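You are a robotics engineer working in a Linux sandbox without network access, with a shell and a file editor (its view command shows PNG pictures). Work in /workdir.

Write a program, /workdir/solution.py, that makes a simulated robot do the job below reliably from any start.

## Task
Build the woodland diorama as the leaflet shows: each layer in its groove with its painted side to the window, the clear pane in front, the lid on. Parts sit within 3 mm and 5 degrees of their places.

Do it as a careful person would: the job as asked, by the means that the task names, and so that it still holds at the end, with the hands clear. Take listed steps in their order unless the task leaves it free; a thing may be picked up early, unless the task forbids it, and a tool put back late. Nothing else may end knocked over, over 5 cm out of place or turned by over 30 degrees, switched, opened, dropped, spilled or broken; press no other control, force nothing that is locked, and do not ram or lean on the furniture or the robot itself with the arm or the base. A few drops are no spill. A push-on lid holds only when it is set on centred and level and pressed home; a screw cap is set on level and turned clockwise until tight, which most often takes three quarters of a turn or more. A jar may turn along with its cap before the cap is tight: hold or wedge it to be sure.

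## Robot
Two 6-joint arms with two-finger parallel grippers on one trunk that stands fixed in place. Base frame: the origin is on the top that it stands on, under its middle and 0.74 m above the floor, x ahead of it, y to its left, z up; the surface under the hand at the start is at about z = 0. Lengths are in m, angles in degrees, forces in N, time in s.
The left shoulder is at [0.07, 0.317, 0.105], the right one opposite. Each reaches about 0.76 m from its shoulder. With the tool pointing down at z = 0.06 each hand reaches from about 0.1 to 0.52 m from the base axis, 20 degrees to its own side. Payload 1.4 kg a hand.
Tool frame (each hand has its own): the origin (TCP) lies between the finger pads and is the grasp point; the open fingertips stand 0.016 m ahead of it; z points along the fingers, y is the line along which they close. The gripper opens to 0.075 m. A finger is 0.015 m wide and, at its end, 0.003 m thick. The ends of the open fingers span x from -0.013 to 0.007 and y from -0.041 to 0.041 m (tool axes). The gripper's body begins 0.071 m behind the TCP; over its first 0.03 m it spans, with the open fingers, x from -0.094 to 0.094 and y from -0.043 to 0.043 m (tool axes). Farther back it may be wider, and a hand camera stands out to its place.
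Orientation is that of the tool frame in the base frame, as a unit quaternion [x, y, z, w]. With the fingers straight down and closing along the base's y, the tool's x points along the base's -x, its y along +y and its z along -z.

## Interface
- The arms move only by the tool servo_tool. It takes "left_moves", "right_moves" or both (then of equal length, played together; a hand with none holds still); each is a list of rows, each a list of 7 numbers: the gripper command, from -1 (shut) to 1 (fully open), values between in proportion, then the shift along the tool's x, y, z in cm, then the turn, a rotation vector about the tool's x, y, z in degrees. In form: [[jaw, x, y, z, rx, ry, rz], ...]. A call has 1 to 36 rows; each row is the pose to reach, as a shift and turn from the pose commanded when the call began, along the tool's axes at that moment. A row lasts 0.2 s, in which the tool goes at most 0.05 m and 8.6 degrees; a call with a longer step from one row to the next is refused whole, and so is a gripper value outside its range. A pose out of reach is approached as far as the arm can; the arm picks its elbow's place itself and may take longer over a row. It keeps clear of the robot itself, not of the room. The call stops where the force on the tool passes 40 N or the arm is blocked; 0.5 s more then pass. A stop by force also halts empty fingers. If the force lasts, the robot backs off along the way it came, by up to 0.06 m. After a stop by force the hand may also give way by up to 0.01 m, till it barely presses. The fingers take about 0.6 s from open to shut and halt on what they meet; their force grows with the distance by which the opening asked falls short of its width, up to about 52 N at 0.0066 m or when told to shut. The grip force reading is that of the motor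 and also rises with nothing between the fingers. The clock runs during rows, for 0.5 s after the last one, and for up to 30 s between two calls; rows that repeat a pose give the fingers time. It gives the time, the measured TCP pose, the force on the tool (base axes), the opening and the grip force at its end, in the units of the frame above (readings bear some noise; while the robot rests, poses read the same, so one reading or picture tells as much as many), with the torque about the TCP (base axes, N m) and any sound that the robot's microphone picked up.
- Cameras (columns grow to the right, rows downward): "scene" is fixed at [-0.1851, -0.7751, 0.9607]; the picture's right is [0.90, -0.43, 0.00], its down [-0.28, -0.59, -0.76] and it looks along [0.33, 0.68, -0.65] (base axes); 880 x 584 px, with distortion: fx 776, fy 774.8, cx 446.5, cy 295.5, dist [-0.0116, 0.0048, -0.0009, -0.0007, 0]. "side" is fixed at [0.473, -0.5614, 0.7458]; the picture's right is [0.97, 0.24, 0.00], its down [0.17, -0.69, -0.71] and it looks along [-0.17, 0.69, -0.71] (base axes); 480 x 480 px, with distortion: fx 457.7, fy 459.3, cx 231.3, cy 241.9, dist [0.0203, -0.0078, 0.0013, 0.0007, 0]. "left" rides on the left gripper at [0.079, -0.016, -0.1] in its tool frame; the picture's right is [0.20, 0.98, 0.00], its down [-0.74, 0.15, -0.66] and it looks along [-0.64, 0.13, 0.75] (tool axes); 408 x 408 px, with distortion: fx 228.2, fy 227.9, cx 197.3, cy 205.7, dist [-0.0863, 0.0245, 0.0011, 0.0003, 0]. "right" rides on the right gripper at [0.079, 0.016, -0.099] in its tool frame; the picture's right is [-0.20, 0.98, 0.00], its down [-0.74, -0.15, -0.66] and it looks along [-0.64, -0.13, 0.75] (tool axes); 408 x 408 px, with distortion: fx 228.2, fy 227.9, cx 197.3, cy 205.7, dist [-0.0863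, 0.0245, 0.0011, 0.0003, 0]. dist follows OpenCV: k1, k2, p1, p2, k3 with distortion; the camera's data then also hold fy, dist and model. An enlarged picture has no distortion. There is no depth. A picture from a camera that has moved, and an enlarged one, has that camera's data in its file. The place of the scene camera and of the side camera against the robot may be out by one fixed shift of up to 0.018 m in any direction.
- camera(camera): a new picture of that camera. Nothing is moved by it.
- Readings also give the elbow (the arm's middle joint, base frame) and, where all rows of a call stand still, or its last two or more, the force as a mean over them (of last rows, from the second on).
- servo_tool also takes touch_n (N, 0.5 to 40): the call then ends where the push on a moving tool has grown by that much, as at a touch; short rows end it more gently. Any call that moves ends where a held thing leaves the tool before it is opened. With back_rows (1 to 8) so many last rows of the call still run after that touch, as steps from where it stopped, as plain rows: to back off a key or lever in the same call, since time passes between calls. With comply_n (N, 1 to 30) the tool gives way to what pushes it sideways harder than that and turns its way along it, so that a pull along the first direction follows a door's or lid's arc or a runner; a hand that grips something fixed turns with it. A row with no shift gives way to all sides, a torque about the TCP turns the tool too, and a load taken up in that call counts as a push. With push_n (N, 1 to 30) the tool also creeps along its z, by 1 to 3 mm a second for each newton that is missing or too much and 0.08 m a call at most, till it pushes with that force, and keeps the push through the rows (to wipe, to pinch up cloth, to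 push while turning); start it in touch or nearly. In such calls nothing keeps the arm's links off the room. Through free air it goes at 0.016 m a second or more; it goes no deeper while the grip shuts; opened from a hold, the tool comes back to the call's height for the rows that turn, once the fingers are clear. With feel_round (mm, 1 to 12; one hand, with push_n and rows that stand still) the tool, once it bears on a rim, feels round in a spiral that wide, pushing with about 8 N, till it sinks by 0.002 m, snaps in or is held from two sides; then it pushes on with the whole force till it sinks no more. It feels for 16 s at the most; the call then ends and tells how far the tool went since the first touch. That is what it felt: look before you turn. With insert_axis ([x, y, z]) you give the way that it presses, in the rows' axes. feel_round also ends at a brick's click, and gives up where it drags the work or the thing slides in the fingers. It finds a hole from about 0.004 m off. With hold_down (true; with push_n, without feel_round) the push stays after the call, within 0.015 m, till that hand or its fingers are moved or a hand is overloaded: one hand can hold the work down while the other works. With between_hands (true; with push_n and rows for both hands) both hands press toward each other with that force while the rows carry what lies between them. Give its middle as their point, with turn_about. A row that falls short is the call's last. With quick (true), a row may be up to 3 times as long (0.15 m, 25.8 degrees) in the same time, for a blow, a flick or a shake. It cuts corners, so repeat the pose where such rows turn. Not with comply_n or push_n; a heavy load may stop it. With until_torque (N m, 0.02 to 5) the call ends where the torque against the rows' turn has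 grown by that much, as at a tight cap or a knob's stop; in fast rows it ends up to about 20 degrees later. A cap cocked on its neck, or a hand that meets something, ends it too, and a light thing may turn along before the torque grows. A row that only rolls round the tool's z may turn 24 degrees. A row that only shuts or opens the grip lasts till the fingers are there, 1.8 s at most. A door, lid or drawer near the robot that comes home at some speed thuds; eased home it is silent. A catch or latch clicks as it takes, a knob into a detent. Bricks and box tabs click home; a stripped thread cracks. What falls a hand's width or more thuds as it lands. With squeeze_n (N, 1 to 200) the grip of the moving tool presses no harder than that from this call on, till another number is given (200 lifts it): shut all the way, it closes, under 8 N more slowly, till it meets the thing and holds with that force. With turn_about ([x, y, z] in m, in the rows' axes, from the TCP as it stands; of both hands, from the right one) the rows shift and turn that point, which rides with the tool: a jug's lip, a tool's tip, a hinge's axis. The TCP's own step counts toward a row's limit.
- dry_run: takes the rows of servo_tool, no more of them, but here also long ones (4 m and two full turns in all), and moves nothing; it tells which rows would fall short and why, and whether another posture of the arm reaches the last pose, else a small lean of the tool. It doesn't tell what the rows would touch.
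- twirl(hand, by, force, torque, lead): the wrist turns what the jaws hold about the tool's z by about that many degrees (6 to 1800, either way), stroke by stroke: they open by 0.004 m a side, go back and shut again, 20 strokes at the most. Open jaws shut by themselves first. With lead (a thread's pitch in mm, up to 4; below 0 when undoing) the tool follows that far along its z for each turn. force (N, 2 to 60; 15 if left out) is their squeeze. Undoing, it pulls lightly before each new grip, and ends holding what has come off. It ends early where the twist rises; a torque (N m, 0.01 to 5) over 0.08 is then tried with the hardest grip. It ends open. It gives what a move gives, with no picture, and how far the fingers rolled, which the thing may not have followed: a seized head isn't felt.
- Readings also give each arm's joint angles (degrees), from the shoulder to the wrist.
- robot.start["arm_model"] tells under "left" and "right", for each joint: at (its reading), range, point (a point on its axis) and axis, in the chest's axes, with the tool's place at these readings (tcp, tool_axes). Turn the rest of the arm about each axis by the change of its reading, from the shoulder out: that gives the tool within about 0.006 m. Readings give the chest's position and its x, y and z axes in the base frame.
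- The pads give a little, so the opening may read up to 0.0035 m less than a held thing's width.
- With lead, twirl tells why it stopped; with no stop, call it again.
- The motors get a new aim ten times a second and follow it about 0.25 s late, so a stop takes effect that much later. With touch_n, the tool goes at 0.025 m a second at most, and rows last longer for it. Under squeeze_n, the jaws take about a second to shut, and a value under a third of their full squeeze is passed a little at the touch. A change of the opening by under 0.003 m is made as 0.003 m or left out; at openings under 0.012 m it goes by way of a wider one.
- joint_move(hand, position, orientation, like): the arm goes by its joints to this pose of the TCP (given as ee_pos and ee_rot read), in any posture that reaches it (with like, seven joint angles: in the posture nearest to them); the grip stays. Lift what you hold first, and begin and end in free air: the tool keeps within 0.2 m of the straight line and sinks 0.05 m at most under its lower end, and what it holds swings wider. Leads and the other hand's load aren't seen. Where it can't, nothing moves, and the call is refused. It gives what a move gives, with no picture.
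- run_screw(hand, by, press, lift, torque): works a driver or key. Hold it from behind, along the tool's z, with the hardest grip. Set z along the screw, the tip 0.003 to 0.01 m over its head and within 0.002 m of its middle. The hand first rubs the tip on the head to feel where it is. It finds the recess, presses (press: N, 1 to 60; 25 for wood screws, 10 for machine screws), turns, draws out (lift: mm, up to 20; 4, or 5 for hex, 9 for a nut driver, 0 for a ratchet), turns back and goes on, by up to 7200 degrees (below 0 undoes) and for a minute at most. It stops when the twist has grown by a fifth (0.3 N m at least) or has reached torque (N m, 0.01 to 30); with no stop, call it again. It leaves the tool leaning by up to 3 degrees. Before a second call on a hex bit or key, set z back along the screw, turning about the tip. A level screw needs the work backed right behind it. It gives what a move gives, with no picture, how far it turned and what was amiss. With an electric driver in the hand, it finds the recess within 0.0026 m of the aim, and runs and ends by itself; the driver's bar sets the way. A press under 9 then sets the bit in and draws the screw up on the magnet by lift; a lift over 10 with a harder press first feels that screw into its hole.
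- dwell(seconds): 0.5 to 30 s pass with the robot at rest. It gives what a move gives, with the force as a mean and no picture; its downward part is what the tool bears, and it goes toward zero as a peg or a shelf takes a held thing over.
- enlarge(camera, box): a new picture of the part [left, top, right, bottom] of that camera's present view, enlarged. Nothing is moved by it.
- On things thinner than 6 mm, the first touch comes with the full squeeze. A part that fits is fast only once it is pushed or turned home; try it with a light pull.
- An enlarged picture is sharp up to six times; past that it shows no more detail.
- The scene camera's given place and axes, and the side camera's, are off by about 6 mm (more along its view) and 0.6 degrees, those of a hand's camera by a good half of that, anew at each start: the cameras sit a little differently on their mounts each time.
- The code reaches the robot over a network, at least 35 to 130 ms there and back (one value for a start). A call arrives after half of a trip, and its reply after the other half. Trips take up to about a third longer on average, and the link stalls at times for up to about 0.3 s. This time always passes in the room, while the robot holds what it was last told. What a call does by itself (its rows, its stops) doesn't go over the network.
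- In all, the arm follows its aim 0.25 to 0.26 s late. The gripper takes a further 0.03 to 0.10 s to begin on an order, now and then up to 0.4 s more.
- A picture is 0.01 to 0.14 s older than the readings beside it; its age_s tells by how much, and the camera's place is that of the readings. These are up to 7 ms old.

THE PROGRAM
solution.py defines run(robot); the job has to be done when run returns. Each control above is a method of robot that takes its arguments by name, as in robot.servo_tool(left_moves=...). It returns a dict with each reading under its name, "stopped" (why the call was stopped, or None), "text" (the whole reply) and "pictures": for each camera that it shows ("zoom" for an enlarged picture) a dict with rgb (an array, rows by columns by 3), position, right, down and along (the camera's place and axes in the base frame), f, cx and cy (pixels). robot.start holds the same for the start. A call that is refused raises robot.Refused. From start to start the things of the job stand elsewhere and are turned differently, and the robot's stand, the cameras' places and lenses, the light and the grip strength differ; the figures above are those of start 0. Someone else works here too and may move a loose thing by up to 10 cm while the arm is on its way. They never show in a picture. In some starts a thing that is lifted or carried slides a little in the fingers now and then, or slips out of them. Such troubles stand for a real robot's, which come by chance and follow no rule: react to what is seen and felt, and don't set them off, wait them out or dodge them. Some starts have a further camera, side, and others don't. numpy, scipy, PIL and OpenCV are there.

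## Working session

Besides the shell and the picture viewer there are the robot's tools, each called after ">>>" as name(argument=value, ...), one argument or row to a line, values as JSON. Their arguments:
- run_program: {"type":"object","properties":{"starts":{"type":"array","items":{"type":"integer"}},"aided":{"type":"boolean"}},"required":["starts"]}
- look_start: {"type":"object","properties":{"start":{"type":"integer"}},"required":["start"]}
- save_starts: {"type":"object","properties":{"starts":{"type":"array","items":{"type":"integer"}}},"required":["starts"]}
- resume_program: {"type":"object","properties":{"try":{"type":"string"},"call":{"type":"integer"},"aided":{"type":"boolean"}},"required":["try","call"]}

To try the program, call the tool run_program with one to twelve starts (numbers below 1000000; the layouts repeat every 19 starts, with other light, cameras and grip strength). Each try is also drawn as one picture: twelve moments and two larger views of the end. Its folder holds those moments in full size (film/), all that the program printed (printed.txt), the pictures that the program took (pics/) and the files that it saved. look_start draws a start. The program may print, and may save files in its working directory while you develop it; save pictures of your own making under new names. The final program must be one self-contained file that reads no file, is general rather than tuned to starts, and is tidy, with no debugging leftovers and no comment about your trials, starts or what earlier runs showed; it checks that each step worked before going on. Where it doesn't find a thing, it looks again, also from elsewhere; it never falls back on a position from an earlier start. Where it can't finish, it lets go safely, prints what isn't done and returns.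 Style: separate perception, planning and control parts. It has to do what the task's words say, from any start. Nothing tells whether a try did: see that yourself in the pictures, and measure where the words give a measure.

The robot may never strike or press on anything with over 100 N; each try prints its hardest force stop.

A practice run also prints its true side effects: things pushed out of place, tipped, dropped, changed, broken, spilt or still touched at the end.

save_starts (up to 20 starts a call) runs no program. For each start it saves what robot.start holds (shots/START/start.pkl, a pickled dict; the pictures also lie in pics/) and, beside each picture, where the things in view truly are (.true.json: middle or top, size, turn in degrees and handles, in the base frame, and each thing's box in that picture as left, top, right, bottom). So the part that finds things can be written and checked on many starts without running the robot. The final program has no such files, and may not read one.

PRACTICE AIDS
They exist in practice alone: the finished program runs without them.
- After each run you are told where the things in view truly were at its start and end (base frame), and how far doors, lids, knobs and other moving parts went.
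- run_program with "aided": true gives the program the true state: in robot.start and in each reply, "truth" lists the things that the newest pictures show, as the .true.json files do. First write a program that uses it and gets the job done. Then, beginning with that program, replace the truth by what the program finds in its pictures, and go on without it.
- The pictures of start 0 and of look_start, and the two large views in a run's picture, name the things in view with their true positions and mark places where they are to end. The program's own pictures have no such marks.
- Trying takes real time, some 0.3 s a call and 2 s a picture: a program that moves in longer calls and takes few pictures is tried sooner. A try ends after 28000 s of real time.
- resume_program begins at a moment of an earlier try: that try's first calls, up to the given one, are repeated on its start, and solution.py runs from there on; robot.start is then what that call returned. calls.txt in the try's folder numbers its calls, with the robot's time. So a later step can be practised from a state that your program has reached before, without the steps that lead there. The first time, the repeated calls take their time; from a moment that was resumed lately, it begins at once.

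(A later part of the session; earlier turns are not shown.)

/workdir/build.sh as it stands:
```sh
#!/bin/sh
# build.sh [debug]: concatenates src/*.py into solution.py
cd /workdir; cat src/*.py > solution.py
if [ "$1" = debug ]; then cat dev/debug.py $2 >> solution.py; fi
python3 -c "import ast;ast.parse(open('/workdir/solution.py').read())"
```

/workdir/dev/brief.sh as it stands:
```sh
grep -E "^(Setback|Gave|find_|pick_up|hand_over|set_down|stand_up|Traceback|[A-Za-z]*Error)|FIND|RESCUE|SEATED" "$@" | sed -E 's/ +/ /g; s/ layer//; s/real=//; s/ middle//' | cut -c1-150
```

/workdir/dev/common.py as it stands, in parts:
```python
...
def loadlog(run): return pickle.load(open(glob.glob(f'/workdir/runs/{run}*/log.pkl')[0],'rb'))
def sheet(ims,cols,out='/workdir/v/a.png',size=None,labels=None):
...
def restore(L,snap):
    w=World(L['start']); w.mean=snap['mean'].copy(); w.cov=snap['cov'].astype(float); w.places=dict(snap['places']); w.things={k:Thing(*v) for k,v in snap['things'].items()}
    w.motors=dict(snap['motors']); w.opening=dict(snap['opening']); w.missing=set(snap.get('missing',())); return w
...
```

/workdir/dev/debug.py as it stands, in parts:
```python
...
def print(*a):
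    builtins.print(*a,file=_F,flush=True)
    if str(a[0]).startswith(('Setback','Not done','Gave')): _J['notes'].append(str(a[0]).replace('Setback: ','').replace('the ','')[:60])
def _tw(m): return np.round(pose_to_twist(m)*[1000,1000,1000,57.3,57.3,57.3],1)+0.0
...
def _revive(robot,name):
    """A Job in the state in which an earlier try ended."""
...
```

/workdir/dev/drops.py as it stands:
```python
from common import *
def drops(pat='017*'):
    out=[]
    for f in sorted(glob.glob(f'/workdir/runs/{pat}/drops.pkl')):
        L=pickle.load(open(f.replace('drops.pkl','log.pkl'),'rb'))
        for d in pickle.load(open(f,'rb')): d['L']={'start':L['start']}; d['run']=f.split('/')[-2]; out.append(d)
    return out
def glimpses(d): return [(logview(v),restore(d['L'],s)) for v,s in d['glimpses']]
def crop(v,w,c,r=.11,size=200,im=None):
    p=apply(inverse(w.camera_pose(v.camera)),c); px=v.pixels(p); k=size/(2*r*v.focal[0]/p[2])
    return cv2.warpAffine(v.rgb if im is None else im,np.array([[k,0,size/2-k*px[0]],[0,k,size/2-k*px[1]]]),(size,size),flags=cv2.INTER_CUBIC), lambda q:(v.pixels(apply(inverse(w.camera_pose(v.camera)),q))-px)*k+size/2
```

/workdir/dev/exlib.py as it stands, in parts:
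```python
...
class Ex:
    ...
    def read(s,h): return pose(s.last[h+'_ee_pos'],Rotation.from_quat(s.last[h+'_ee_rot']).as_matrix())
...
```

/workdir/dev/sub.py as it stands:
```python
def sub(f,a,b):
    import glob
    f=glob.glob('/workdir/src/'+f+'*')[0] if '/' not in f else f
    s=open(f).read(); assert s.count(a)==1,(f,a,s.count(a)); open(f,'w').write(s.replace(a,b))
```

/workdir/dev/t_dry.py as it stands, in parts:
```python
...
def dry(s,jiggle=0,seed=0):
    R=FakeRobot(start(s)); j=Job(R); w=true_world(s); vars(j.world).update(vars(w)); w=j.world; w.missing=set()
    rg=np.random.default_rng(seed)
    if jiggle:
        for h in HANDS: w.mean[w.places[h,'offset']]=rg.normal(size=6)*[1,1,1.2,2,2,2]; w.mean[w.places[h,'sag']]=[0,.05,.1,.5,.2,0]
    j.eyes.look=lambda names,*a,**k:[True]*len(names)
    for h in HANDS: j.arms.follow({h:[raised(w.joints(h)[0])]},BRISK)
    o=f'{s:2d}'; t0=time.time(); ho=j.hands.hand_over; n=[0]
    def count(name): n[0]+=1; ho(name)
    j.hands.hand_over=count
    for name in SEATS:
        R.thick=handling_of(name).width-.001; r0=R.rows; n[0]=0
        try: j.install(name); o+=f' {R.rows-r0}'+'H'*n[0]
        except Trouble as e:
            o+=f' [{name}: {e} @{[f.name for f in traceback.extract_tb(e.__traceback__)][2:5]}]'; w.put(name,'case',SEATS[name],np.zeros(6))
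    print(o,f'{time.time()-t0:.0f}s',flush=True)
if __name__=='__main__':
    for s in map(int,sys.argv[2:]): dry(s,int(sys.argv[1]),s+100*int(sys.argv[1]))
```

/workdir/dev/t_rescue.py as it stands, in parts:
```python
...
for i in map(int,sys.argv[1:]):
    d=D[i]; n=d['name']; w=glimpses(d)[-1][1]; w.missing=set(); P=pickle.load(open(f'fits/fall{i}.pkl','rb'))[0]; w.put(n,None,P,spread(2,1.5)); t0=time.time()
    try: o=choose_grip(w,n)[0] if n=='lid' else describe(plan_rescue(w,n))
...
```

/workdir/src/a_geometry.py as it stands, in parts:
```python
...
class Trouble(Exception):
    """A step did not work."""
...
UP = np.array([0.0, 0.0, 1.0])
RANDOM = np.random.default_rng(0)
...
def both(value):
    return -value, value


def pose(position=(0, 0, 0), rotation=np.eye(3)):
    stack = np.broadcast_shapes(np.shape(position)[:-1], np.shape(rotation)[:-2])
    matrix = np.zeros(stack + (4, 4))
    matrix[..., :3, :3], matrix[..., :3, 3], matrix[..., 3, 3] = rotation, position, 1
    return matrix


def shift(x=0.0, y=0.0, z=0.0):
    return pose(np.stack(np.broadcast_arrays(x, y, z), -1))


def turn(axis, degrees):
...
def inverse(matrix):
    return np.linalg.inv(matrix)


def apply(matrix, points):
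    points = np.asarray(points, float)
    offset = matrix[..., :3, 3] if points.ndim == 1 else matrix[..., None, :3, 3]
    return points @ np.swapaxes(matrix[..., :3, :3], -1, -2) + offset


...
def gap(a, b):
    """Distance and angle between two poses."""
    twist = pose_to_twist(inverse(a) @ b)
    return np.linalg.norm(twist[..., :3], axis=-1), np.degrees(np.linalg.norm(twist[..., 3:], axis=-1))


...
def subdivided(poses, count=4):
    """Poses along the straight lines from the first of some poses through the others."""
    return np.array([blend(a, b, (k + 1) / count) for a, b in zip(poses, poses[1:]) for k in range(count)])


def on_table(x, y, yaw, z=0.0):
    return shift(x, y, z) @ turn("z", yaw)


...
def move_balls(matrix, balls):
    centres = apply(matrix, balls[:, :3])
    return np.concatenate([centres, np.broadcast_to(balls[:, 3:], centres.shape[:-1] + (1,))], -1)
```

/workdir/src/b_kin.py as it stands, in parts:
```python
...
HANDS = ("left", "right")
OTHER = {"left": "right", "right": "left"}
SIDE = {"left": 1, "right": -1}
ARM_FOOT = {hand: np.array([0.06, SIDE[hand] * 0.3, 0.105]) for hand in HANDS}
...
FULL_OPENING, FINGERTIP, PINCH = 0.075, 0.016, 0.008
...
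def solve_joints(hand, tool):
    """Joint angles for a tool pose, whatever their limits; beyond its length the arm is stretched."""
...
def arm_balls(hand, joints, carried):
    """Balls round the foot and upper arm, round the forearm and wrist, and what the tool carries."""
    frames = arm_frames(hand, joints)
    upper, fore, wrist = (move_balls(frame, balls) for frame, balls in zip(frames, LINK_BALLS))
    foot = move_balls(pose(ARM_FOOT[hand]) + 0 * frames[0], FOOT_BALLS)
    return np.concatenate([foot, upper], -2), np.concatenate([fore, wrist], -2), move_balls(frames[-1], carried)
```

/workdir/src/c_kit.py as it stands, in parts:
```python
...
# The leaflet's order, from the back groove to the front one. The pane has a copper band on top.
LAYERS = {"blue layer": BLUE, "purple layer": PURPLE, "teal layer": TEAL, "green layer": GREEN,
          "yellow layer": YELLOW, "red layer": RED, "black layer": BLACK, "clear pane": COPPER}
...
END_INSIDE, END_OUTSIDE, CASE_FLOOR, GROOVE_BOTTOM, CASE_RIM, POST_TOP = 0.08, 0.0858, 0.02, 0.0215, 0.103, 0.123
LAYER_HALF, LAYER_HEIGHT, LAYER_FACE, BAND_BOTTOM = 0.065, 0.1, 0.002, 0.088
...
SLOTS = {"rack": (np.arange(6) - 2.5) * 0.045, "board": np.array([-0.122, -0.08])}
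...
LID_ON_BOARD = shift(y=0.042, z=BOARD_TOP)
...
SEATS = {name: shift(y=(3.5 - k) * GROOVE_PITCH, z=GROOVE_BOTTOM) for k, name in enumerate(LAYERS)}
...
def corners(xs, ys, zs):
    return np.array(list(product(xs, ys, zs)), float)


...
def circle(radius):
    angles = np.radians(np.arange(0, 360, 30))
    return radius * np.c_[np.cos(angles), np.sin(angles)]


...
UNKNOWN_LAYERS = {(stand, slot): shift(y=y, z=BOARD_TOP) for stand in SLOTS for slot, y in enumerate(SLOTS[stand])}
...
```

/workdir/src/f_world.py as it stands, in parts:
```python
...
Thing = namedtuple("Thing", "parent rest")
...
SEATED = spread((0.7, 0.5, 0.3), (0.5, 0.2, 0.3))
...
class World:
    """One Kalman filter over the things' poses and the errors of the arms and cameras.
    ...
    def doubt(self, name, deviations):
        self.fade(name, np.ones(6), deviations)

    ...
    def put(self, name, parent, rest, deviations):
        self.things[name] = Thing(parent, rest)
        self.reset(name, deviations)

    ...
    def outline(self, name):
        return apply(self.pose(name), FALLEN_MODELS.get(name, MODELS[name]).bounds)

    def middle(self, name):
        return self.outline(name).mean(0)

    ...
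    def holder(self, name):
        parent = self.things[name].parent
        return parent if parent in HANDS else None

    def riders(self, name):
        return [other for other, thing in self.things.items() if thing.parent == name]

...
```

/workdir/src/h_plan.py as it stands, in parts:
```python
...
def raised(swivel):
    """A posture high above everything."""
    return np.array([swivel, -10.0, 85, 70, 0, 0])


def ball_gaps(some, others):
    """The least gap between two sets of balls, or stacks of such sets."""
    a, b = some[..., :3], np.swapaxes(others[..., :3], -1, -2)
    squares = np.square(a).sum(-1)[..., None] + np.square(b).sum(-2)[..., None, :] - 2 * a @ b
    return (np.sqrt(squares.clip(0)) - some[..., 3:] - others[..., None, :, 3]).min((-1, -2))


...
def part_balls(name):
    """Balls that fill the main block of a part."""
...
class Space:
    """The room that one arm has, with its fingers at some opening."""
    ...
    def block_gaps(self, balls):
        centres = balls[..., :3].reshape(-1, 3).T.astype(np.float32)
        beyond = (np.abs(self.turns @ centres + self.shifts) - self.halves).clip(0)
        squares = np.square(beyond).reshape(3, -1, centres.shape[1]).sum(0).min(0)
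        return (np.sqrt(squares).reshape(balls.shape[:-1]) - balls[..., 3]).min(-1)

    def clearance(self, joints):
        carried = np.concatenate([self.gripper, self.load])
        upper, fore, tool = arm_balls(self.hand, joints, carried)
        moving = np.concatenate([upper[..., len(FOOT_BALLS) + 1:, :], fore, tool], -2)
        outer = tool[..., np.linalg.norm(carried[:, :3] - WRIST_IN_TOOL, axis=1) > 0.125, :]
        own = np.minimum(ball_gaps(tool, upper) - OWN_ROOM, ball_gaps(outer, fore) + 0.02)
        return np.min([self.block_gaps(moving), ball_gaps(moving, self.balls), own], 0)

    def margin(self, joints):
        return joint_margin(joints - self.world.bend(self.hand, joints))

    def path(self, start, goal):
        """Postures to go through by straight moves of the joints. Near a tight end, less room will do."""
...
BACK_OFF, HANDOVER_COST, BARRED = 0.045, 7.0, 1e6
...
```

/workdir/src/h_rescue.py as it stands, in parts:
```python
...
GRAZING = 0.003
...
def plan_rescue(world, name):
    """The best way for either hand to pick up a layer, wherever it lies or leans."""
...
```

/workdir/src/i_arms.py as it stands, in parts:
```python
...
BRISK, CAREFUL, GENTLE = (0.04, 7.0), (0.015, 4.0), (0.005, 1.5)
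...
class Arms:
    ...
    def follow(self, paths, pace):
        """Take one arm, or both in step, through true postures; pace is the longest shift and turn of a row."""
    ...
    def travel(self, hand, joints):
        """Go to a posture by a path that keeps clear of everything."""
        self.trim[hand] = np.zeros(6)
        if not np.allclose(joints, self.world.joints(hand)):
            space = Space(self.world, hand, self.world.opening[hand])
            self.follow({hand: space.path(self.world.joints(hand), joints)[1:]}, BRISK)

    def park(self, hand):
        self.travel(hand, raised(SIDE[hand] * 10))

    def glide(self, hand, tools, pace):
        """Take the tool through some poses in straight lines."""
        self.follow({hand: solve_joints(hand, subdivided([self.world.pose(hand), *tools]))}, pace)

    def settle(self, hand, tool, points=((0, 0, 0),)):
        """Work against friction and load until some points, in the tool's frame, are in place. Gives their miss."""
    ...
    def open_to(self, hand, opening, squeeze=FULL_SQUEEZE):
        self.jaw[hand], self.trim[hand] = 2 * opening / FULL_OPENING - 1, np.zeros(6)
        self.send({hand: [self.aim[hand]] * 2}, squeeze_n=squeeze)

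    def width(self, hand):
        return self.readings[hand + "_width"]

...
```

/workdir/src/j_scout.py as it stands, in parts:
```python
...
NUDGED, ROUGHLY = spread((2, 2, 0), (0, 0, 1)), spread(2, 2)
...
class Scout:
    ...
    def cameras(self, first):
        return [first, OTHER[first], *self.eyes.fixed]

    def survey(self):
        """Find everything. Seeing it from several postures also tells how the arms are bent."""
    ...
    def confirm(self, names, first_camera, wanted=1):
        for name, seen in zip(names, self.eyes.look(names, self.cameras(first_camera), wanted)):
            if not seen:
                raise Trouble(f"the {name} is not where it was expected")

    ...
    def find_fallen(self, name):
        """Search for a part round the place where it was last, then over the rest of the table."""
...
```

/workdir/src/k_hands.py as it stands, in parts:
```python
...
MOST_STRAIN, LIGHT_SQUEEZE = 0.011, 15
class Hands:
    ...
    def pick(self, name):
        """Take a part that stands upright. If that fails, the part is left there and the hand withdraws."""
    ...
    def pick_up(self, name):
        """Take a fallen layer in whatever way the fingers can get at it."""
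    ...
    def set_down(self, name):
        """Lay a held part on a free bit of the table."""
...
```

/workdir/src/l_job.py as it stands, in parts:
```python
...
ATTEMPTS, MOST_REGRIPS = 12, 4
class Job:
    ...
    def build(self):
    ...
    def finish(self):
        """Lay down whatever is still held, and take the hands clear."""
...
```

View /workdir/v/a.png

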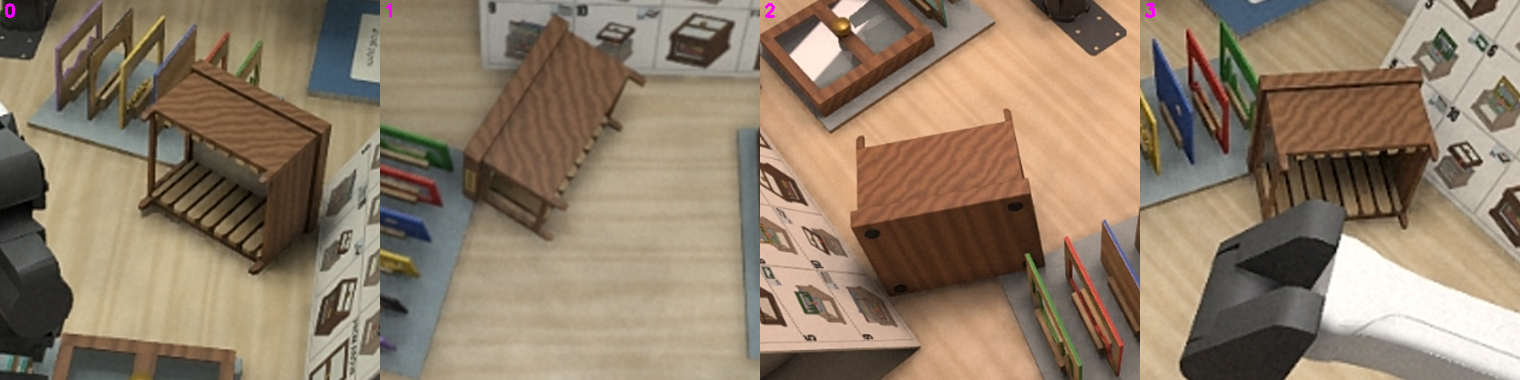

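```bash
cd /workdir && cat >> src/h_rescue.py <<'EOF'


# ======================================================================
# Planning: a layer without a window that lies flat cannot be pinched. Both
# hands lift it by its edges and lay it across standing layers.
# ======================================================================

# track: poses of a frame under the layer's middle, with z up and x toward the left hand. tools: their poses in it.
Hoist = namedtuple("Hoist", "track tools")
CARRYING_HEIGHT, STAND_OFF = POST_TOP + 0.022, 0.008


@lru_cache(maxsize=None)
def edge_pushes(count=4000):
    """Poses in which a corner of the shut fingertips meets an edge that faces +x; the most upright come first."""
    yaw, lean, tilt = RANDOM.uniform((0, -25, -50), (360, 25, 50), (count, 3)).T
    turns = turn("z", yaw) @ turn("x", lean) @ turn("y", 180 + tilt)
    tips = apply(turns, np.r_[corners((-0.006, 0.004), both(0.003), [FINGERTIP]), corners((-0.016, 0.005), both(0.005), [0.004])])
    corner = tips[np.arange(count), tips[..., 0].argmin(1)]
    height = corner[:, 2] - tips[..., 2].min(1)
    tools = (pose(height[:, None] * UP - corner) @ turns)[height < 0.0022]
    return tools[np.argsort(tools[:, 2, 2])]


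def underside(placed):
    """A frame under the middle of a lying layer, with z up."""
    return placed @ shift(z=LAYER_HEIGHT / 2) @ turn("x", -90 * np.sign(placed[2, 1])) @ shift(z=-LAYER_FACE)


def shelves(world):
    """Points on top of two standing layers where a lying one would jut out over their ends."""
    tops = [world.pose(name) @ shift(z=LAYER_HEIGHT) for stand in ("case", *SLOTS) for name in world.riders(stand)
            if name in LAYERS]
    return [(a[:3, 3] + b[:3, 3]) / 2 + along * a[:3, 0] for a, b in combinations(tops, 2) for along in both(0.04)
            if 0.035 < gap(a, b)[0] < 0.05]


def plan_hoist(world, name, placed):
    """How both hands take a layer from a pose in which it lies to a shelf, or None."""
    spaces = {hand: Space(world, hand, 0.0, (name, OTHER[hand])) for hand in HANDS}

    def passable(hand, track, tools, room):
        joints = solve_joints(hand, track @ tools[:, None])
        easy = np.nonzero(spaces[hand].margin(joints).min(1) > 4)[0][:150]
        return tools[[index for index in easy if spaces[hand].clearance(joints[index]).min() > room]]

    for quarter in RANDOM.permutation(4):
        start, half = underside(placed) @ turn("z", 90 * quarter), (LAYER_HALF, LAYER_HEIGHT / 2)[quarter % 2]
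        yaw = np.degrees(np.arctan2(start[1, 0], start[0, 0]))
        above, load = on_table(*start[:2, 3], yaw, CARRYING_HEIGHT), move_balls(inverse(start) @ placed, part_balls(name))
        tools = {hand: turn("z", 90 - 90 * SIDE[hand]) @ shift(x=half) @ edge_pushes() for hand in HANDS}
        for hand in HANDS:
            rising = [shift(z=0.006) @ start @ shift(x=SIDE[hand] * STAND_OFF), *subdivided([start, above], 2)]
            tools[hand] = passable(hand, np.array(rising), tools[hand], 0.003)
        for shelf, spin in product(sorted(shelves(world), key=lambda point: np.linalg.norm(point - above[:3, 3])),
                                   (0, -30, 30, -60, 60)) if all(map(len, tools.values())) else ():
            track = [start, above, on_table(*shelf[:2], yaw + spin, CARRYING_HEIGHT), on_table(*shelf[:2], yaw + spin, shelf[2])]
            steps = subdivided(track, 3)[1:-1]
            if spaces["left"].block_gaps(move_balls(steps, load)).min() < 0.002:
                continue
            for pair in product(*(passable(hand, steps[2:], tools[hand], 0.003)[::3] for hand in HANDS)):
                arms = [np.concatenate(arm_balls(hand, solve_joints(hand, steps[[0, -1]] @ tool), spaces[hand].gripper), -2)
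                        for hand, tool in zip(HANDS, pair)]
                if ball_gaps(*arms).min() > 0.03:
                    return Hoist(np.array(track), dict(zip(HANDS, pair)))
    return None
EOF
cd dev; python3 - <<'EOF'
from sub import sub
sub('a_','import product','import combinations, product')
sub('k_','''    def hand_over(self''','''    def hoist(self, name, hoist):
        """Lift a lying layer between the fingertips of both hands. The soft arms keep up the pressure."""
        world, scout, arms = self.world, self.scout, self.arms
        frame = inverse(world.pose(name)) @ hoist.track[0]
        apart = {hand: shift(x=SIDE[hand] * STAND_OFF) @ hoist.tools[hand] for hand in HANDS}
        for hand in HANDS:
            arms.open_to(hand, 0.0)
            arms.park(hand)
        for hand in HANDS:
            arms.travel(hand, solve_joints(hand, shift(z=BACK_OFF) @ hoist.track[0] @ apart[hand]))
        world.doubt(name, NUDGED)
        scout.confirm([name], "left", 2)
        for hand in HANDS:
            arms.glide(hand, shift(z=[BACK_OFF, STAND_OFF]) @ world.pose(name) @ frame @ apart[hand], CAREFUL)
        scout.confirm([name], "left", 2)
        start, *carrying, end = world.pose(name) @ frame, *hoist.track[1:]
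        paths = {}
        for hand in HANDS:
            arms.settle(hand, shift(z=STAND_OFF) @ start @ apart[hand])
            low, pressed = shift(z=-GRAZING) @ start, shift(x=-SIDE[hand] * EDGE_PRESS) @ hoist.tools[hand]
            paths[hand] = solve_joints(hand, subdivided(
                [world.pose(hand), low @ apart[hand], *(np.array([low, *carrying, end]) @ pressed),
                 end @ apart[hand], carrying[-1] @ apart[hand]], 8))
        world.put(name, None, end @ inverse(frame), ROUGHLY)
        arms.follow(paths, GENTLE)

    def hand_over(self''')
sub('k_','MOST_STRAIN, LIGHT_SQUEEZE = 0.011, 15','MOST_STRAIN, LIGHT_SQUEEZE, EDGE_PRESS = 0.011, 15, 0.007')
EOF
cat > t_hoist.py <<'EOF'
from drops import *
import time
def flats():
    out=[]; D=drops('018*')
    for i,d in enumerate(D):
        if d['name']=='lid' or not os.path.exists(f'fits/fall{i}.pkl') or i==33: continue
        out.append((f'{i}',glimpses(d)[-1][1],pickle.load(open(f'fits/fall{i}.pkl','rb'))[0],d['name']))
    for f in sorted(glob.glob('/workdir/runs/019*/finds.pkl')):
        F=pickle.load(open(f,'rb')); L=loadlog(f.split('/')[-2]); last={}
        for x in F:
            if x['last'] is None: last[x['name']]=x
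        for n,x in last.items():
            if n!='lid': out.append((f.split('/')[-2][9:]+n[:2],restore(L,x['glimpses'][-1][1]),x['found'][0],n))
    for k,w,P,n in out:
        w.missing=set(); w.things.pop('blue layer',None); w.put('blue layer',None,P,ROUGHLY)
        for h in HANDS: w.motors[h]=raised(SIDE[h]*10)
        w.cameras={c:type('V',(),dict(pose=v.pose)) and __import__('types').SimpleNamespace(pose=v.pose) for c,v in w.cameras.items()}
    return out
if __name__=='__main__':
    if not os.path.exists('fits/flats.pkl'):
        keep=[]
        for k,w,P,n in flats():
            try: r=plan_rescue(w,'blue layer'); print(k,f'rim{r.cost:.0f}/{gap(r.way[-1],r.held)[1]:.0f}',end='; '); continue
            except NoWay: w.things={a:tuple(b) for a,b in w.things.items()}; keep.append((k,vars(w)))
        pickle.dump(keep,open('fits/flats.pkl','wb')); print()
    for k,v in pickle.load(open('fits/flats.pkl','rb')):
        w=World.__new__(World); vars(w).update(v); w.things={a:Thing(*b) for a,b in w.things.items()}; n='blue layer'; t0=time.time()
        h=plan_hoist(w,n,w.pose(n)); o='NONE'
        if h: o=f'to {h.track[-1][:3,3].round(2)} z {[round(float(t[2,2]),2) for t in h.tools.values()]}'
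        elif 'plan_drag' in globals():
            try: d=plan_drag(w,n); o=f'drag {d.hand} {(d.track[:,:2,3]*100).round().tolist()}'
            except NoWay: pass
        print(k,w.middle(n).round(3),round(w.pose(n)[2,1],3),'case',w.pose('case')[:2,3].round(2),f'{time.time()-t0:.0f}s',o,flush=True)
EOF
export OMP_NUM_THREADS=1 OPENBLAS_NUM_THREADS=1; python3 t_hoist.py
```

```text
0 rim10/56; 1 rim9/52; 2 rim2/0; 4 rim10/51; 7 rim1/0; 8 rim1/0; 11 rim2/14; 12 rim1/0; 14 rim12/36; 17 rim2/0; 18 rim12/57; 19 rim14/46; 20 rim1/0; 21 rim3/18; 23 rim11/56; 24 rim7/48; 25 rim1/1; 26 rim4/29; 28 rim13/41; 29 rim10/58; 30 rim6/41; 34 rim4/17; 0pu rim20/51; 0bl rim1/0; 1te rim1/0; 1re rim3/0; 2ye rim10/50; 2re rim1/0; 3cl rim7/25; 5ye rim1/0; 6pu rim1/0; 6te rim8/34; 
5 [0.469 0.084 0.011] -0.994 case [0.33 0.14] 0s to [0.27 0.33 0.11] z [-0.94, -0.67]
9 [0.355 0.274 0.007] -0.998 case [0.25 0.12] 0s NONE
13 [0.465 0.212 0.004] -0.998 case [0.32 0.11] 0s NONE
15 [0.41  0.263 0.009] -1.0 case [0.32 0.11] 0s NONE
27 [0.361 0.294 0.009] -0.996 case [0.36 0.13] 0s NONE
31 [ 0.358 -0.012  0.007] 0.997 case [ 0.35 -0.23] 0s NONE
0cl [ 0.169 -0.049  0.003] 1.0 case [0.26 0.15] 0s NONE
2gr [ 0.282 -0.08   0.001] 1.0 case [ 0.25 -0.26] 0s NONE
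3gr [0.442 0.19  0.003] -1.0 case [0.26 0.12] 0s NONE
5pu [ 0.206 -0.022  0.006] 0.998 case [ 0.28 -0.21] 0s to [0.23 0.11 0.11] z [-0.96, -0.87]
6cl [ 0.357 -0.057  0.001] -1.0 case [0.36 0.13] 0s NONE
```

```bash
cd /workdir/dev; python3 - <<'EOF'
from sub import sub
sub('/workdir/dev/t_hoist.py',"n='blue layer'; t0=time.time()\n","n=realistic(w); t0=time.time()\n")
sub('/workdir/dev/t_hoist.py',"if __name__","""def realistic(w):
    P=w.pose('blue layer'); n='blue layer' if P[1,3]>w.pose('case')[1,3]-.06 else 'clear pane'
    for m,(st,k) in zip(['purple','black','yellow','blue','red','green','clear','teal'],UNKNOWN_LAYERS):
        m=[x for x in LAYERS if x.startswith(m)][0]
        w.put(m,*((st,UNKNOWN_LAYERS[st,k]) if n=='blue layer' else ('case',SEATS[m])),SEATED)
    w.put('lid','board',LID_ON_BOARD,SEATED); w.put(n,None,P,ROUGHLY); return n
def worlds():
    for k,v in pickle.load(open('/workdir/dev/fits/flats.pkl','rb')):
        w=World.__new__(World); vars(w).update(v); w.things={a:Thing(*b) for a,b in w.things.items()}; yield k,w,realistic(w)
if __name__""")
EOF
export OMP_NUM_THREADS=1 OPENBLAS_NUM_THREADS=1; cat > v_flats.py <<'EOF'
from t_hoist import *
ims=[]
for k,w,n in worlds():
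    im=np.full((330,300,3),255,np.uint8); c=w.pose('case')[1,3]
    px=lambda p:np.int32(np.c_[150-(p[:,1]-c)*400,290-p[:,0]*400])
    for m in w.things:
        cv2.polylines(im,[cv2.convexHull(px(w.outline(m)))],True,(255,0,0) if m==n else (0,0,0),1)
    for p in [*ARM_FOOT.values(),np.zeros(3)]: cv2.circle(im,tuple(px(p[None])[0].tolist()),24,(0,0,255),1)
    o=[]
    for q in range(4):
        st=underside(w.pose(n))@turn('z',90*q); r=[]
        for h in HANDS:
            sp=Space(w,h,0.,(n,OTHER[h])); T=turn('z',90-90*SIDE[h])@shift(x=(.065,.05)[q%2])@edge_pushes()
            J=solve_joints(h,shift(z=[.006,.07,.145])@st@shift(x=SIDE[h]*.008)@T[:,None]); e=np.nonzero(sp.margin(J).min(1)>4)[0]
            r.append(f'{len(e)}>{sum(sp.clearance(J[i]).min()>.003 for i in e)}')
        o.append('/'.join(r))
    print(k,len(edge_pushes()),o,plan_hoist(w,n,w.pose(n)) is not None); ims.append(im)
sheet(ims,6,labels=[k for k,_,_ in worlds()],size=270)
EOF
python3 v_flats.py
```

```text
5 187 ['13>0/0>0', '10>0/26>0', '34>1/27>11', '41>0/4>0'] True
9 187 ['20>0/7>0', '54>0/4>0', '45>0/0>0', '43>0/0>0'] False
13 187 ['22>0/0>0', '44>0/0>0', '55>0/0>0', '17>0/0>0'] False
15 187 ['28>0/0>0', '34>0/0>0', '47>0/0>0', '34>0/0>0'] False
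27 187 ['27>0/6>0', '63>0/4>0', '46>0/0>0', '40>0/0>0'] False
31 187 ['21>1/13>0', '15>0/47>0', '42>0/44>0', '36>0/27>0'] False
0cl 187 ['47>0/43>38', '43>0/44>16', '27>0/31>0', '37>3/63>0'] False
2gr 187 ['19>0/28>0', '11>0/73>29', '50>1/50>0', '40>20/45>5'] False
3gr 187 ['25>0/0>0', '18>0/6>0', '55>0/4>0', '48>0/0>0'] False
5pu 187 ['29>0/21>0', '39>5/58>11', '48>0/54>0', '29>12/44>2'] True
6cl 187 ['17>0/11>0', '8>0/54>31', '46>0/49>11', '39>5/36>3'] True
```

View /workdir/v/a.png

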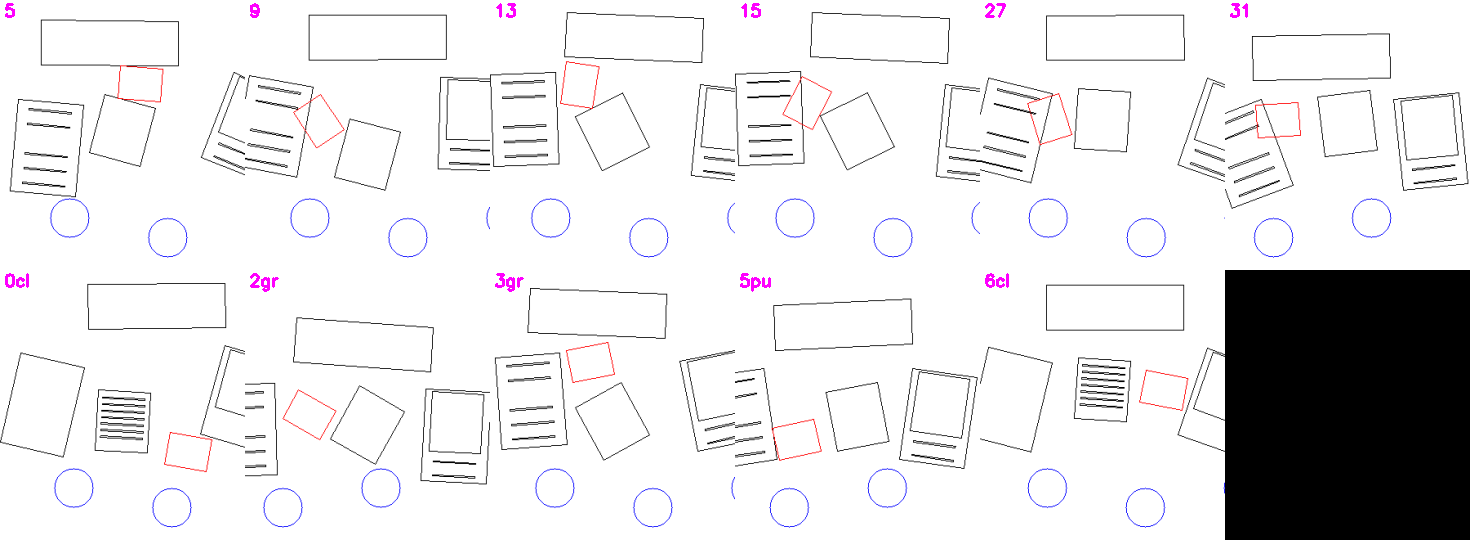

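```bash
cd /workdir/dev; python3 - <<'EOF'
from sub import sub
sub('l_','''    def install(self''','''    def retrieve(self, name):
        """Pick a fallen layer up, or else bring it to where that can be done."""
        try:
            rescue = plan_rescue(self.world, name)
        except NoWay:
            hoist = plan_hoist(self.world, name, self.world.pose(name))
            if hoist is None:
                raise
            self.hands.hoist(name, hoist)
            self.scout.find_fallen(name)
        else:
            self.hands.pick_up(name, rescue)

    def install(self''')
sub('l_','else hands.pick_up','else self.retrieve')
sub('k_','''    def pick_up(self, name):''','''    def pick_up(self, name, rescue):''')
sub('k_','''        rescue = plan_rescue(world, name)
''','')
EOF
cat > x5.py <<'EOF'
# goes on from the end of an earlier try (name in /workdir/dev/resume.txt)
class _Some(dict):
    def __iter__(s):
        import sys
        return iter(s.some) if sys._getframe(1).f_code.co_name=='build' else dict.__iter__(s)
SEATS=_Some(SEATS); ATTEMPTS=4
def _run(robot):
    r,*names=open('/workdir/dev/resume.txt').read().strip().split(',')
    j=_revive(robot,r); SEATS.some=names; j.scout.survey=lambda:None; inst=j.install
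    def first(n): j.install=inst; raise Trouble('resumed')
    j.install=first
    try: j.build()
    except Hopeless as h: print('Gave up',h)
    j.finish()
EOF
echo "014_start121,clear pane" > resume.txt; cd ..; ./build.sh debug dev/x5.py
```

```text
(no output)
```

>>> resume_program(
  try="014_start121",
  call=280,
  aided=true,
)

```text
start 121: the program ran to its end; ended at 778 s after 127 calls; force stops 0; side effects: none; picture: runs/021_start121/film.png
truly, at the start (base frame, m): diorama case middle [0.283, -0.258, 0.062], turned -82.0 degrees; blue sky layer middle [0.248, 0.076, 0.058], turned -81.0 degrees; purple mountain layer middle [0.115, 0.055, 0.058], turned -81.0 degrees; teal hill layer middle [0.186, -0.538, 0.058], turned -89.0 degrees; green fir layer middle [0.337, 0.091, 0.058], turned -81.0 degrees; yellow fence layer middle [0.204, 0.069, 0.058], turned -81.0 degrees; red toadstool layer middle [0.293, 0.083, 0.058], turned -81.0 degrees; black bough layer middle [0.159, 0.062, 0.058], turned -81.0 degrees; clear pane middle [0.144, -0.539, 0.058], turned -89.0 degrees; skylight lid middle [0.308, -0.536, 0.036], turned -89.0 degrees; diorama leaflet middle [0.525, -0.24, 0.133], turned -90.0 degrees; ledger paper pad middle [0.53, 0.26, 0.006], turned -93.0 degrees; layer rack middle [0.227, 0.073, 0.014], turned -81.0 degrees; lid board middle [0.266, -0.537, 0.014], turned -89.0 degrees; floral paper pad middle [0.53, -0.625, 0.006], turned -88.0 degrees
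truly, at the end (base frame, m): diorama case middle [0.283, -0.259, 0.062], turned -82.0 degrees; blue sky layer middle [0.353, -0.249, 0.072], turned -82.0 degrees; purple mountain layer middle [0.333, -0.253, 0.072], turned -82.0 degrees; teal hill layer middle [0.313, -0.254, 0.072], turned -82.0 degrees; green fir layer middle [0.293, -0.256, 0.072], turned -82.0 degrees; yellow fence layer middle [0.273, -0.259, 0.072], turned -82.0 degrees; red toadstool layer middle [0.253, -0.263, 0.072], turned -82.0 degrees; black bough layer middle [0.233, -0.266, 0.072], turned -82.0 degrees; clear pane middle [0.214, -0.267, 0.072], turned -82.0 degrees; skylight lid middle [0.308, -0.536, 0.036], turned -89.0 degrees; diorama leaflet middle [0.525, -0.24, 0.133], turned -90.0 degrees; ledger paper pad middle [0.53, 0.26, 0.006], turned -93.0 degrees; lid board middle [0.266, -0.537, 0.014], turned -89.0 degrees; layer rack middle [0.228, 0.073, 0.014], turned -81.0 degrees; floral paper pad middle [0.53, -0.625, 0.006], turned -88.0 degrees
done=8 real=801 cpu=65 calls=127 resumed. | stopped in row 13 (left hand): held thing left tool; command
```

```bash
cd /workdir; sh dev/brief.sh runs/021_start121/debug.txt; grep -n "settled" runs/021_start121/debug.txt | head -2; awk '/settled/{c++} c==2' runs/021_start121/debug.txt | head -12 | sed -E 's/ +/ /g' | cut -c1-160
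```

```text
Setback: resumed.
find_fallen ['clear pane'] t=499.2 483 call=0
 FIND#0 clear pane OnGround 4 score 0.35 [335.8 -75.6 5.5] y [0.01, -0.05, 1.0] z [-0.7, 0.71, 0.04]
 FIND#1 clear pane OnGround 8 score 0.35 [335.6 -76.2 5.4] y [0.02, -0.06, 1.0] z [-0.7, 0.71, 0.06]
 RESCUE 6.5 left open0.02 tip[ 4 0 89] pitch32 p3 lift[ 0 0 13]
pick_up ['clear pane'] t=533.7 546 call=18
find_in_fingers ['clear pane', 'left'] t=577.9 568 call=30
Setback: stopped in row 13 (left hand): the held thing left the tool; the commanded pose is now the measured one.
find_fallen ['clear pane'] t=585.8 575 call=32
 FIND#2 clear pane OnGround 4 score 0.40 [329.4 -17.7 10.3] y [0.03, -0.1, 0.99] z [-0.89, 0.46, 0.07]
 FIND#3 clear pane OnGround 8 score 0.42 [329.9 -18.7 9.3] y [0.02, -0.11, 0.99] z [-0.89, 0.45, 0.07]
 RESCUE 6.6 left open0.02 tip[-57 0 16] pitch19 p3 lift[ 0 0 13]
pick_up ['clear pane'] t=623.3 640 call=50
find_in_fingers ['clear pane', 'left'] t=664.0 661 call=62
 FIND#4 clear pane InFingers 5 score 0.35 [335. 90.2 288.7] y [-0.45, -0.71, 0.53] z [-0.89, 0.37, -0.26] [-1. 2.3 1.4 -1.2 0.9 0.5]
hand_over ['clear pane'] t=681.9 690 call=74
hand_over ['clear pane'] t=717.3 728 call=89
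 SEATED clear pane [0. 0. 0. 0. 0. 0.]
60:  settled 1.0 in 1
127:  settled 0.9 in 2
 settled 0.9 in 2
 call60 left rows9 lag [-0. 0.3 -0.2 0.9 1.3 0.9] strain 5.4 F [-2.1, 3.5, 3.9] w 0.0197 
 call61 left rows2 lag [ 0.1 -0. -0.3 1.4 0.8 1.2] strain 2.9 F [0.7, 0.5, 2.6] w 0.0081 
 call62 left rows31 lag [-0. -0.1 -0.5 0.8 0.1 -0. ] strain 2.3 F [-0.4, -0.1, -1.8] w 0.0038 
find_in_fingers ['clear pane', 'left'] t=664.0 real=661 call=62
 call63 right rows28 lag [-0.1 -0.4 0.5 -0.1 0.5 0.5] strain 2.3 F [-0.2, 0.0, -0.2] w 0.0 
 call64 left rows11 lag [ 0.3 -0.1 -0. 0.4 -0.1 0.5] strain 2.1 F [-1.0, 0.3, -2.0] w 0.0038 
 call65 right rows15 lag [ 0.3 -0.1 0.3 -0.8 0.5 0.6] strain 3.0 F [0.7, -1.3, 1.3] w 0.0 
 call70 right rows18 lag [ 0.1 -0.2 0.3 -0.9 0.5 -0.3] strain 2.4 F [1.4, -0.3, 0.3] w 0.0 
 FIND#4 clear pane InFingers 5 score 0.35 middle [335. 90.2 288.7] y [-0.45, -0.71, 0.53] z [-0.89, 0.37, -0.26] [-1. 2.3 1.4 -1.2 0.9 0.5]
 fit#76 right clear pane 0.80 n146 c0.97/300 [ 1.3 -0.5 0.7 0.5 -0.1 -0.4]
 fit#77 left clear pane 0.79 n66 c0.94/135 [-0.8 -1.9 0.1 1.1 -0.2 0. ]
```

```bash
cd /workdir; sed -n 61,68p runs/021_start121/debug.txt | sed -E 's/ +/ /g' | cut -c1-130; grep -h -B3 "held thing left" runs/01[345]*/debug.txt | grep -E "call[0-9]" | sed -E 's/ +/ /g; s/lag.*strain/s/; s/F \[.*\]//' | cut -c1-70 | paste - - - - | cut -c1-260
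```

```text
 call28 left rows10 lag [ 0.2 0.5 -0.4 1.7 -0.8 0.1] strain 7.7 F [-1.3, 2.6, 2.7] w 0.02 
 call29 left rows2 lag [ 0.2 0.2 -0.2 0.9 -0.6 0. ] strain 4.4 F [-0.5, -0.2, 1.0] w 0.009 
 call30 left rows31 lag [ 0.1 -0.2 -0.4 0.4 -0.2 -0.4] strain 2.5 F [0.4, -0.4, -2.3] w 0.0038 
find_in_fingers ['clear pane', 'left'] t=577.9 real=568 call=30
 call31 right rows19 lag [-0.1 -0.4 0.3 -0.7 -0.5 0.6] strain 2.2 F [0.5, -0.8, 0.3] w 0.0 
 call32 left rows25 lag [ 21.4 -13.4 -3.6 17.2 -20.1 -44.9] strain 101.7 F [-0.6, -0.3, -1.4] w 0.0 stopped in row 13 (left hand):
 TEXT stopped in row 13 (left hand): the held thing left the tool; the commanded pose is now the measured one
Setback: stopped in row 13 (left hand): the held thing left the tool; the commanded pose is now the measured one.
 call55 right rows2 s 1.4  w 0.036 	 call56 right rows18 s 2.4  w 0.036 	 call57 left rows22 s 420.5  w 0.0 stopped in row 5 (left hand): the h	 call271 right rows10 s 4.6  w 0.0233 
 call272 right rows6 s 3.8  w 0.0233 	 call273 right rows17 s 245.4  w 0.0 stopped in row 6 (right hand): th	 call245 left rows10 s 1.2  w 0.0036 	 call246 left rows6 s 1.4  w 0.0036 
 call247 left rows22 s 282.2  w 0.0 stopped in row 6 (left hand): the 	 call78 right rows11 s 1.7  w 0.0031 	 call79 right rows11 s 2.1  w 0.0031 	 call80 right rows17 s 105.9  w 0.0 stopped in row 10 (right hand): th
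 call270 right rows10 s 2.4  w 0.0234 	 call271 right rows6 s 2.8  w 0.0234 	 call272 right rows17 s 273.5  w 0.0 stopped in row 4 (right hand): th	 call180 right rows2 s 1.8  w 0.0032 
 call181 right rows10 s 2.8  w 0.0 stopped in row 10 (right hand): the	 call182 right rows2 s 0.4  w 0.036 	 call183 right rows6 s 2.0  w 0.036 	 call278 left rows2 s 6.3  w 0.0362 
 call279 left rows21 s 8.7  w 0.0362 	 call280 right rows13 s 1.4  w 0.0 stopped in row 11 (right hand): the		
```

```bash
cd /workdir/dev; python3 - <<'EOF'
from sub import sub
sub('k_','''            raise Trouble(f"the {name} did not come along")
''','''            raise Trouble(f"the {name} did not come along")
        if arms.width(hand) < FACE_PINCH:
            arms.open_to(hand, 0.0)
''')
sub('k_','if 0.007 < arms.width','if FACE_PINCH < arms.width')
sub('k_','MOST_STRAIN, LIGHT_SQUEEZE, EDGE_PRESS = 0.011, 15, 0.007','MOST_STRAIN, LIGHT_SQUEEZE, EDGE_PRESS, FACE_PINCH = 0.011, 15, 0.007, 0.005')
EOF
cat > x6.py <<'EOF'
# lays the blue layer flat, tries a drag and a hoist
def _run(robot):
    j=Job(robot); j.scout.survey(); w,a=j.world,j.arms; n='blue layer'; j.hands.pick(n); h=w.holder(n)
    global resting_place
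    rp=resting_place; c=(w.pose('case')[:3,3]*.45+w.pose('rack')[:3,3]*.55)*(0,1,0)+(.27,-.03,0); best=min((rp(w,h,n,3000) for _ in range(40)),key=lambda P:np.linalg.norm(apply(P,(0,0,.05))-c)); print('REST',apply(best,(0,0,.05))*1000,best[:3,1].tolist())
    resting_place=lambda *a:best
    j.hands.set_down(n); j.scout.find_fallen(n)
    F=underside(w.pose(n)); h='left'; T=np.array([F@turn('z',y)@turn('y',180)@shift(z=-FINGERTIP) for y in range(0,360,10)]); sp=Space(w,h,.05,[n]); q=solve_joints(h,shift(z=.03)@T); T=T[np.argmax(sp.margin(q).clip(None,15)+1000*sp.clearance(q))]
    a.park('right'); a.open_to(h,.05); a.travel(h,solve_joints(h,shift(z=.03)@T)); j.scout.confirm([n],h,2); T=underside(w.pose(n))@inverse(F)@T; a.glide(h,[shift(z=.012)@T],CAREFUL); a.settle(h,shift(z=.012)@T); P=w.pose(n)
    T2=shift(x=-.04)@T@turn('z',15); a.glide(h,[shift(z=-.001)@T,shift(z=-.001)@T2,shift(z=.04)@T2],GENTLE); j.scout.find_fallen(n); print('DRAG',_tw(inverse(T2@inverse(T)@P)@w.pose(n)))
    j.retrieve(n); j.install(n); j.finish()
EOF
cd ..; ./build.sh debug dev/x6.py
```

```text
(no output)
```

>>> run_program(
  starts=[5],
  aided=true,
)

```text
start 5: the program ran to its end; ended at 204 s after 87 calls; force stops 0; side effects: none; picture: runs/022_start5/film.png
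truly, at the start (base frame, m): diorama case middle [0.275, -0.209, 0.062], turned -79.0 degrees; blue sky layer middle [0.294, 0.157, 0.058], turned -82.0 degrees; purple mountain layer middle [0.16, 0.138, 0.058], turned -82.0 degrees; teal hill layer middle [0.191, -0.445, 0.058], turned -98.0 degrees; green fir layer middle [0.383, 0.17, 0.058], turned -82.0 degrees; yellow fence layer middle [0.249, 0.151, 0.058], turned -82.0 degrees; red toadstool layer middle [0.338, 0.163, 0.058], turned -82.0 degrees; black bough layer middle [0.205, 0.145, 0.058], turned -82.0 degrees; clear pane middle [0.149, -0.439, 0.058], turned -98.0 degrees; skylight lid middle [0.311, -0.462, 0.036], turned -98.0 degrees; diorama leaflet middle [0.577, -0.165, 0.133], turned -88.0 degrees; ledger paper pad middle [0.58, 0.31, 0.006], turned -93.0 degrees; layer rack middle [0.272, 0.154, 0.014], turned -82.0 degrees; lid board middle [0.27, -0.456, 0.014], turned -98.0 degrees; floral paper pad middle [0.58, -0.575, 0.006], turned -88.0 degrees
truly, at the end (base frame, m): diorama case middle [0.275, -0.209, 0.062], turned -79.0 degrees; blue sky layer middle [0.246, -0.018, 0.006], turned -33.0 degrees; purple mountain layer middle [0.16, 0.138, 0.058], turned -82.0 degrees; teal hill layer middle [0.191, -0.445, 0.058], turned -98.0 degrees; green fir layer middle [0.383, 0.17, 0.058], turned -82.0 degrees; yellow fence layer middle [0.249, 0.151, 0.058], turned -82.0 degrees; red toadstool layer middle [0.338, 0.163, 0.058], turned -82.0 degrees; black bough layer middle [0.205, 0.145, 0.058], turned -82.0 degrees; clear pane middle [0.149, -0.439, 0.058], turned -98.0 degrees; skylight lid middle [0.311, -0.462, 0.036], turned -98.0 degrees; layer rack middle [0.272, 0.154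, 0.014], turned -82.0 degrees; diorama leaflet middle [0.577, -0.165, 0.133], turned -88.0 degrees; ledger paper pad middle [0.58, 0.31, 0.006], turned -93.0 degrees; lid board middle [0.27, -0.456, 0.014], turned -98.0 degrees
done=0 real=222 cpu=68 calls=87 EXC Trouble('the fingers missed the blue layer')
```

```bash
cd /workdir; sh dev/brief.sh runs/022_start5/debug.txt; grep -E "^(REST|DRAG)" runs/022_start5/debug.txt; grep -A4 settled runs/022_start5/debug.txt | grep -E "rows[1-3][0-9]|TEXT" | sed -E 's/ +/ /g' | cut -c1-130 | head -12
```

```text
set_down ['blue'] t=55.6 60 call=27
find_fallen ['blue'] t=72.0 79 call=32
 FIND#0 blue OnGround 4 score 0.44 [284.2 -8.7 4.7] y [-0.02, 0.05, -1.0] z [0.37, 0.93, 0.04]
 FIND#1 blue OnGround 8 score 0.36 [284.8 -9. 5.9] y [-0.02, 0.06, -1.0] z [0.36, 0.93, 0.05]
find_fallen ['blue'] t=136.4 152 call=56
 FIND#2 blue OnGround 4 score 0.32 [257. -11.4 5.6] y [-0.01, 0.07, -1.0] z [0.48, 0.88, 0.06]
 FIND#3 blue OnGround 8 score 0.29 [257.4 -11.9 6.4] y [-0.03, 0.06, -1.0] z [0.48, 0.88, 0.04]
 RESCUE 13.8 left open0.02 tip[37 0 95] pitch59 p3 lift[-6 0 12]
pick_up ['blue'] t=169.9 208 call=74
Traceback (most recent call last):
REST [280.3 -26.1  58.6] [0.18279774819885874, 0.7999773790145037, -0.5715078094991456]
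DRAG [17.5 -1.6  5.4  0.3 -7.1 -0.1]
 call26 left rows11 lag [-0.3 0.2 -0.5 0.4 -0.1 -0. ] strain 2.2 F [1.3, -0.5, -2.4] w 0.003 
 call27 left rows11 lag [-0.1 0.2 -0.2 0.1 -0.1 -0.2] strain 1.0 F [-1.4, 0.3, -1.6] w 0.003 
 call56 left rows25 lag [ 0.1 -0.2 -0.3 0.3 -0.3 -0.1] strain 2.5 F [0.2, -0.4, -0.7] w 0.0502 
```

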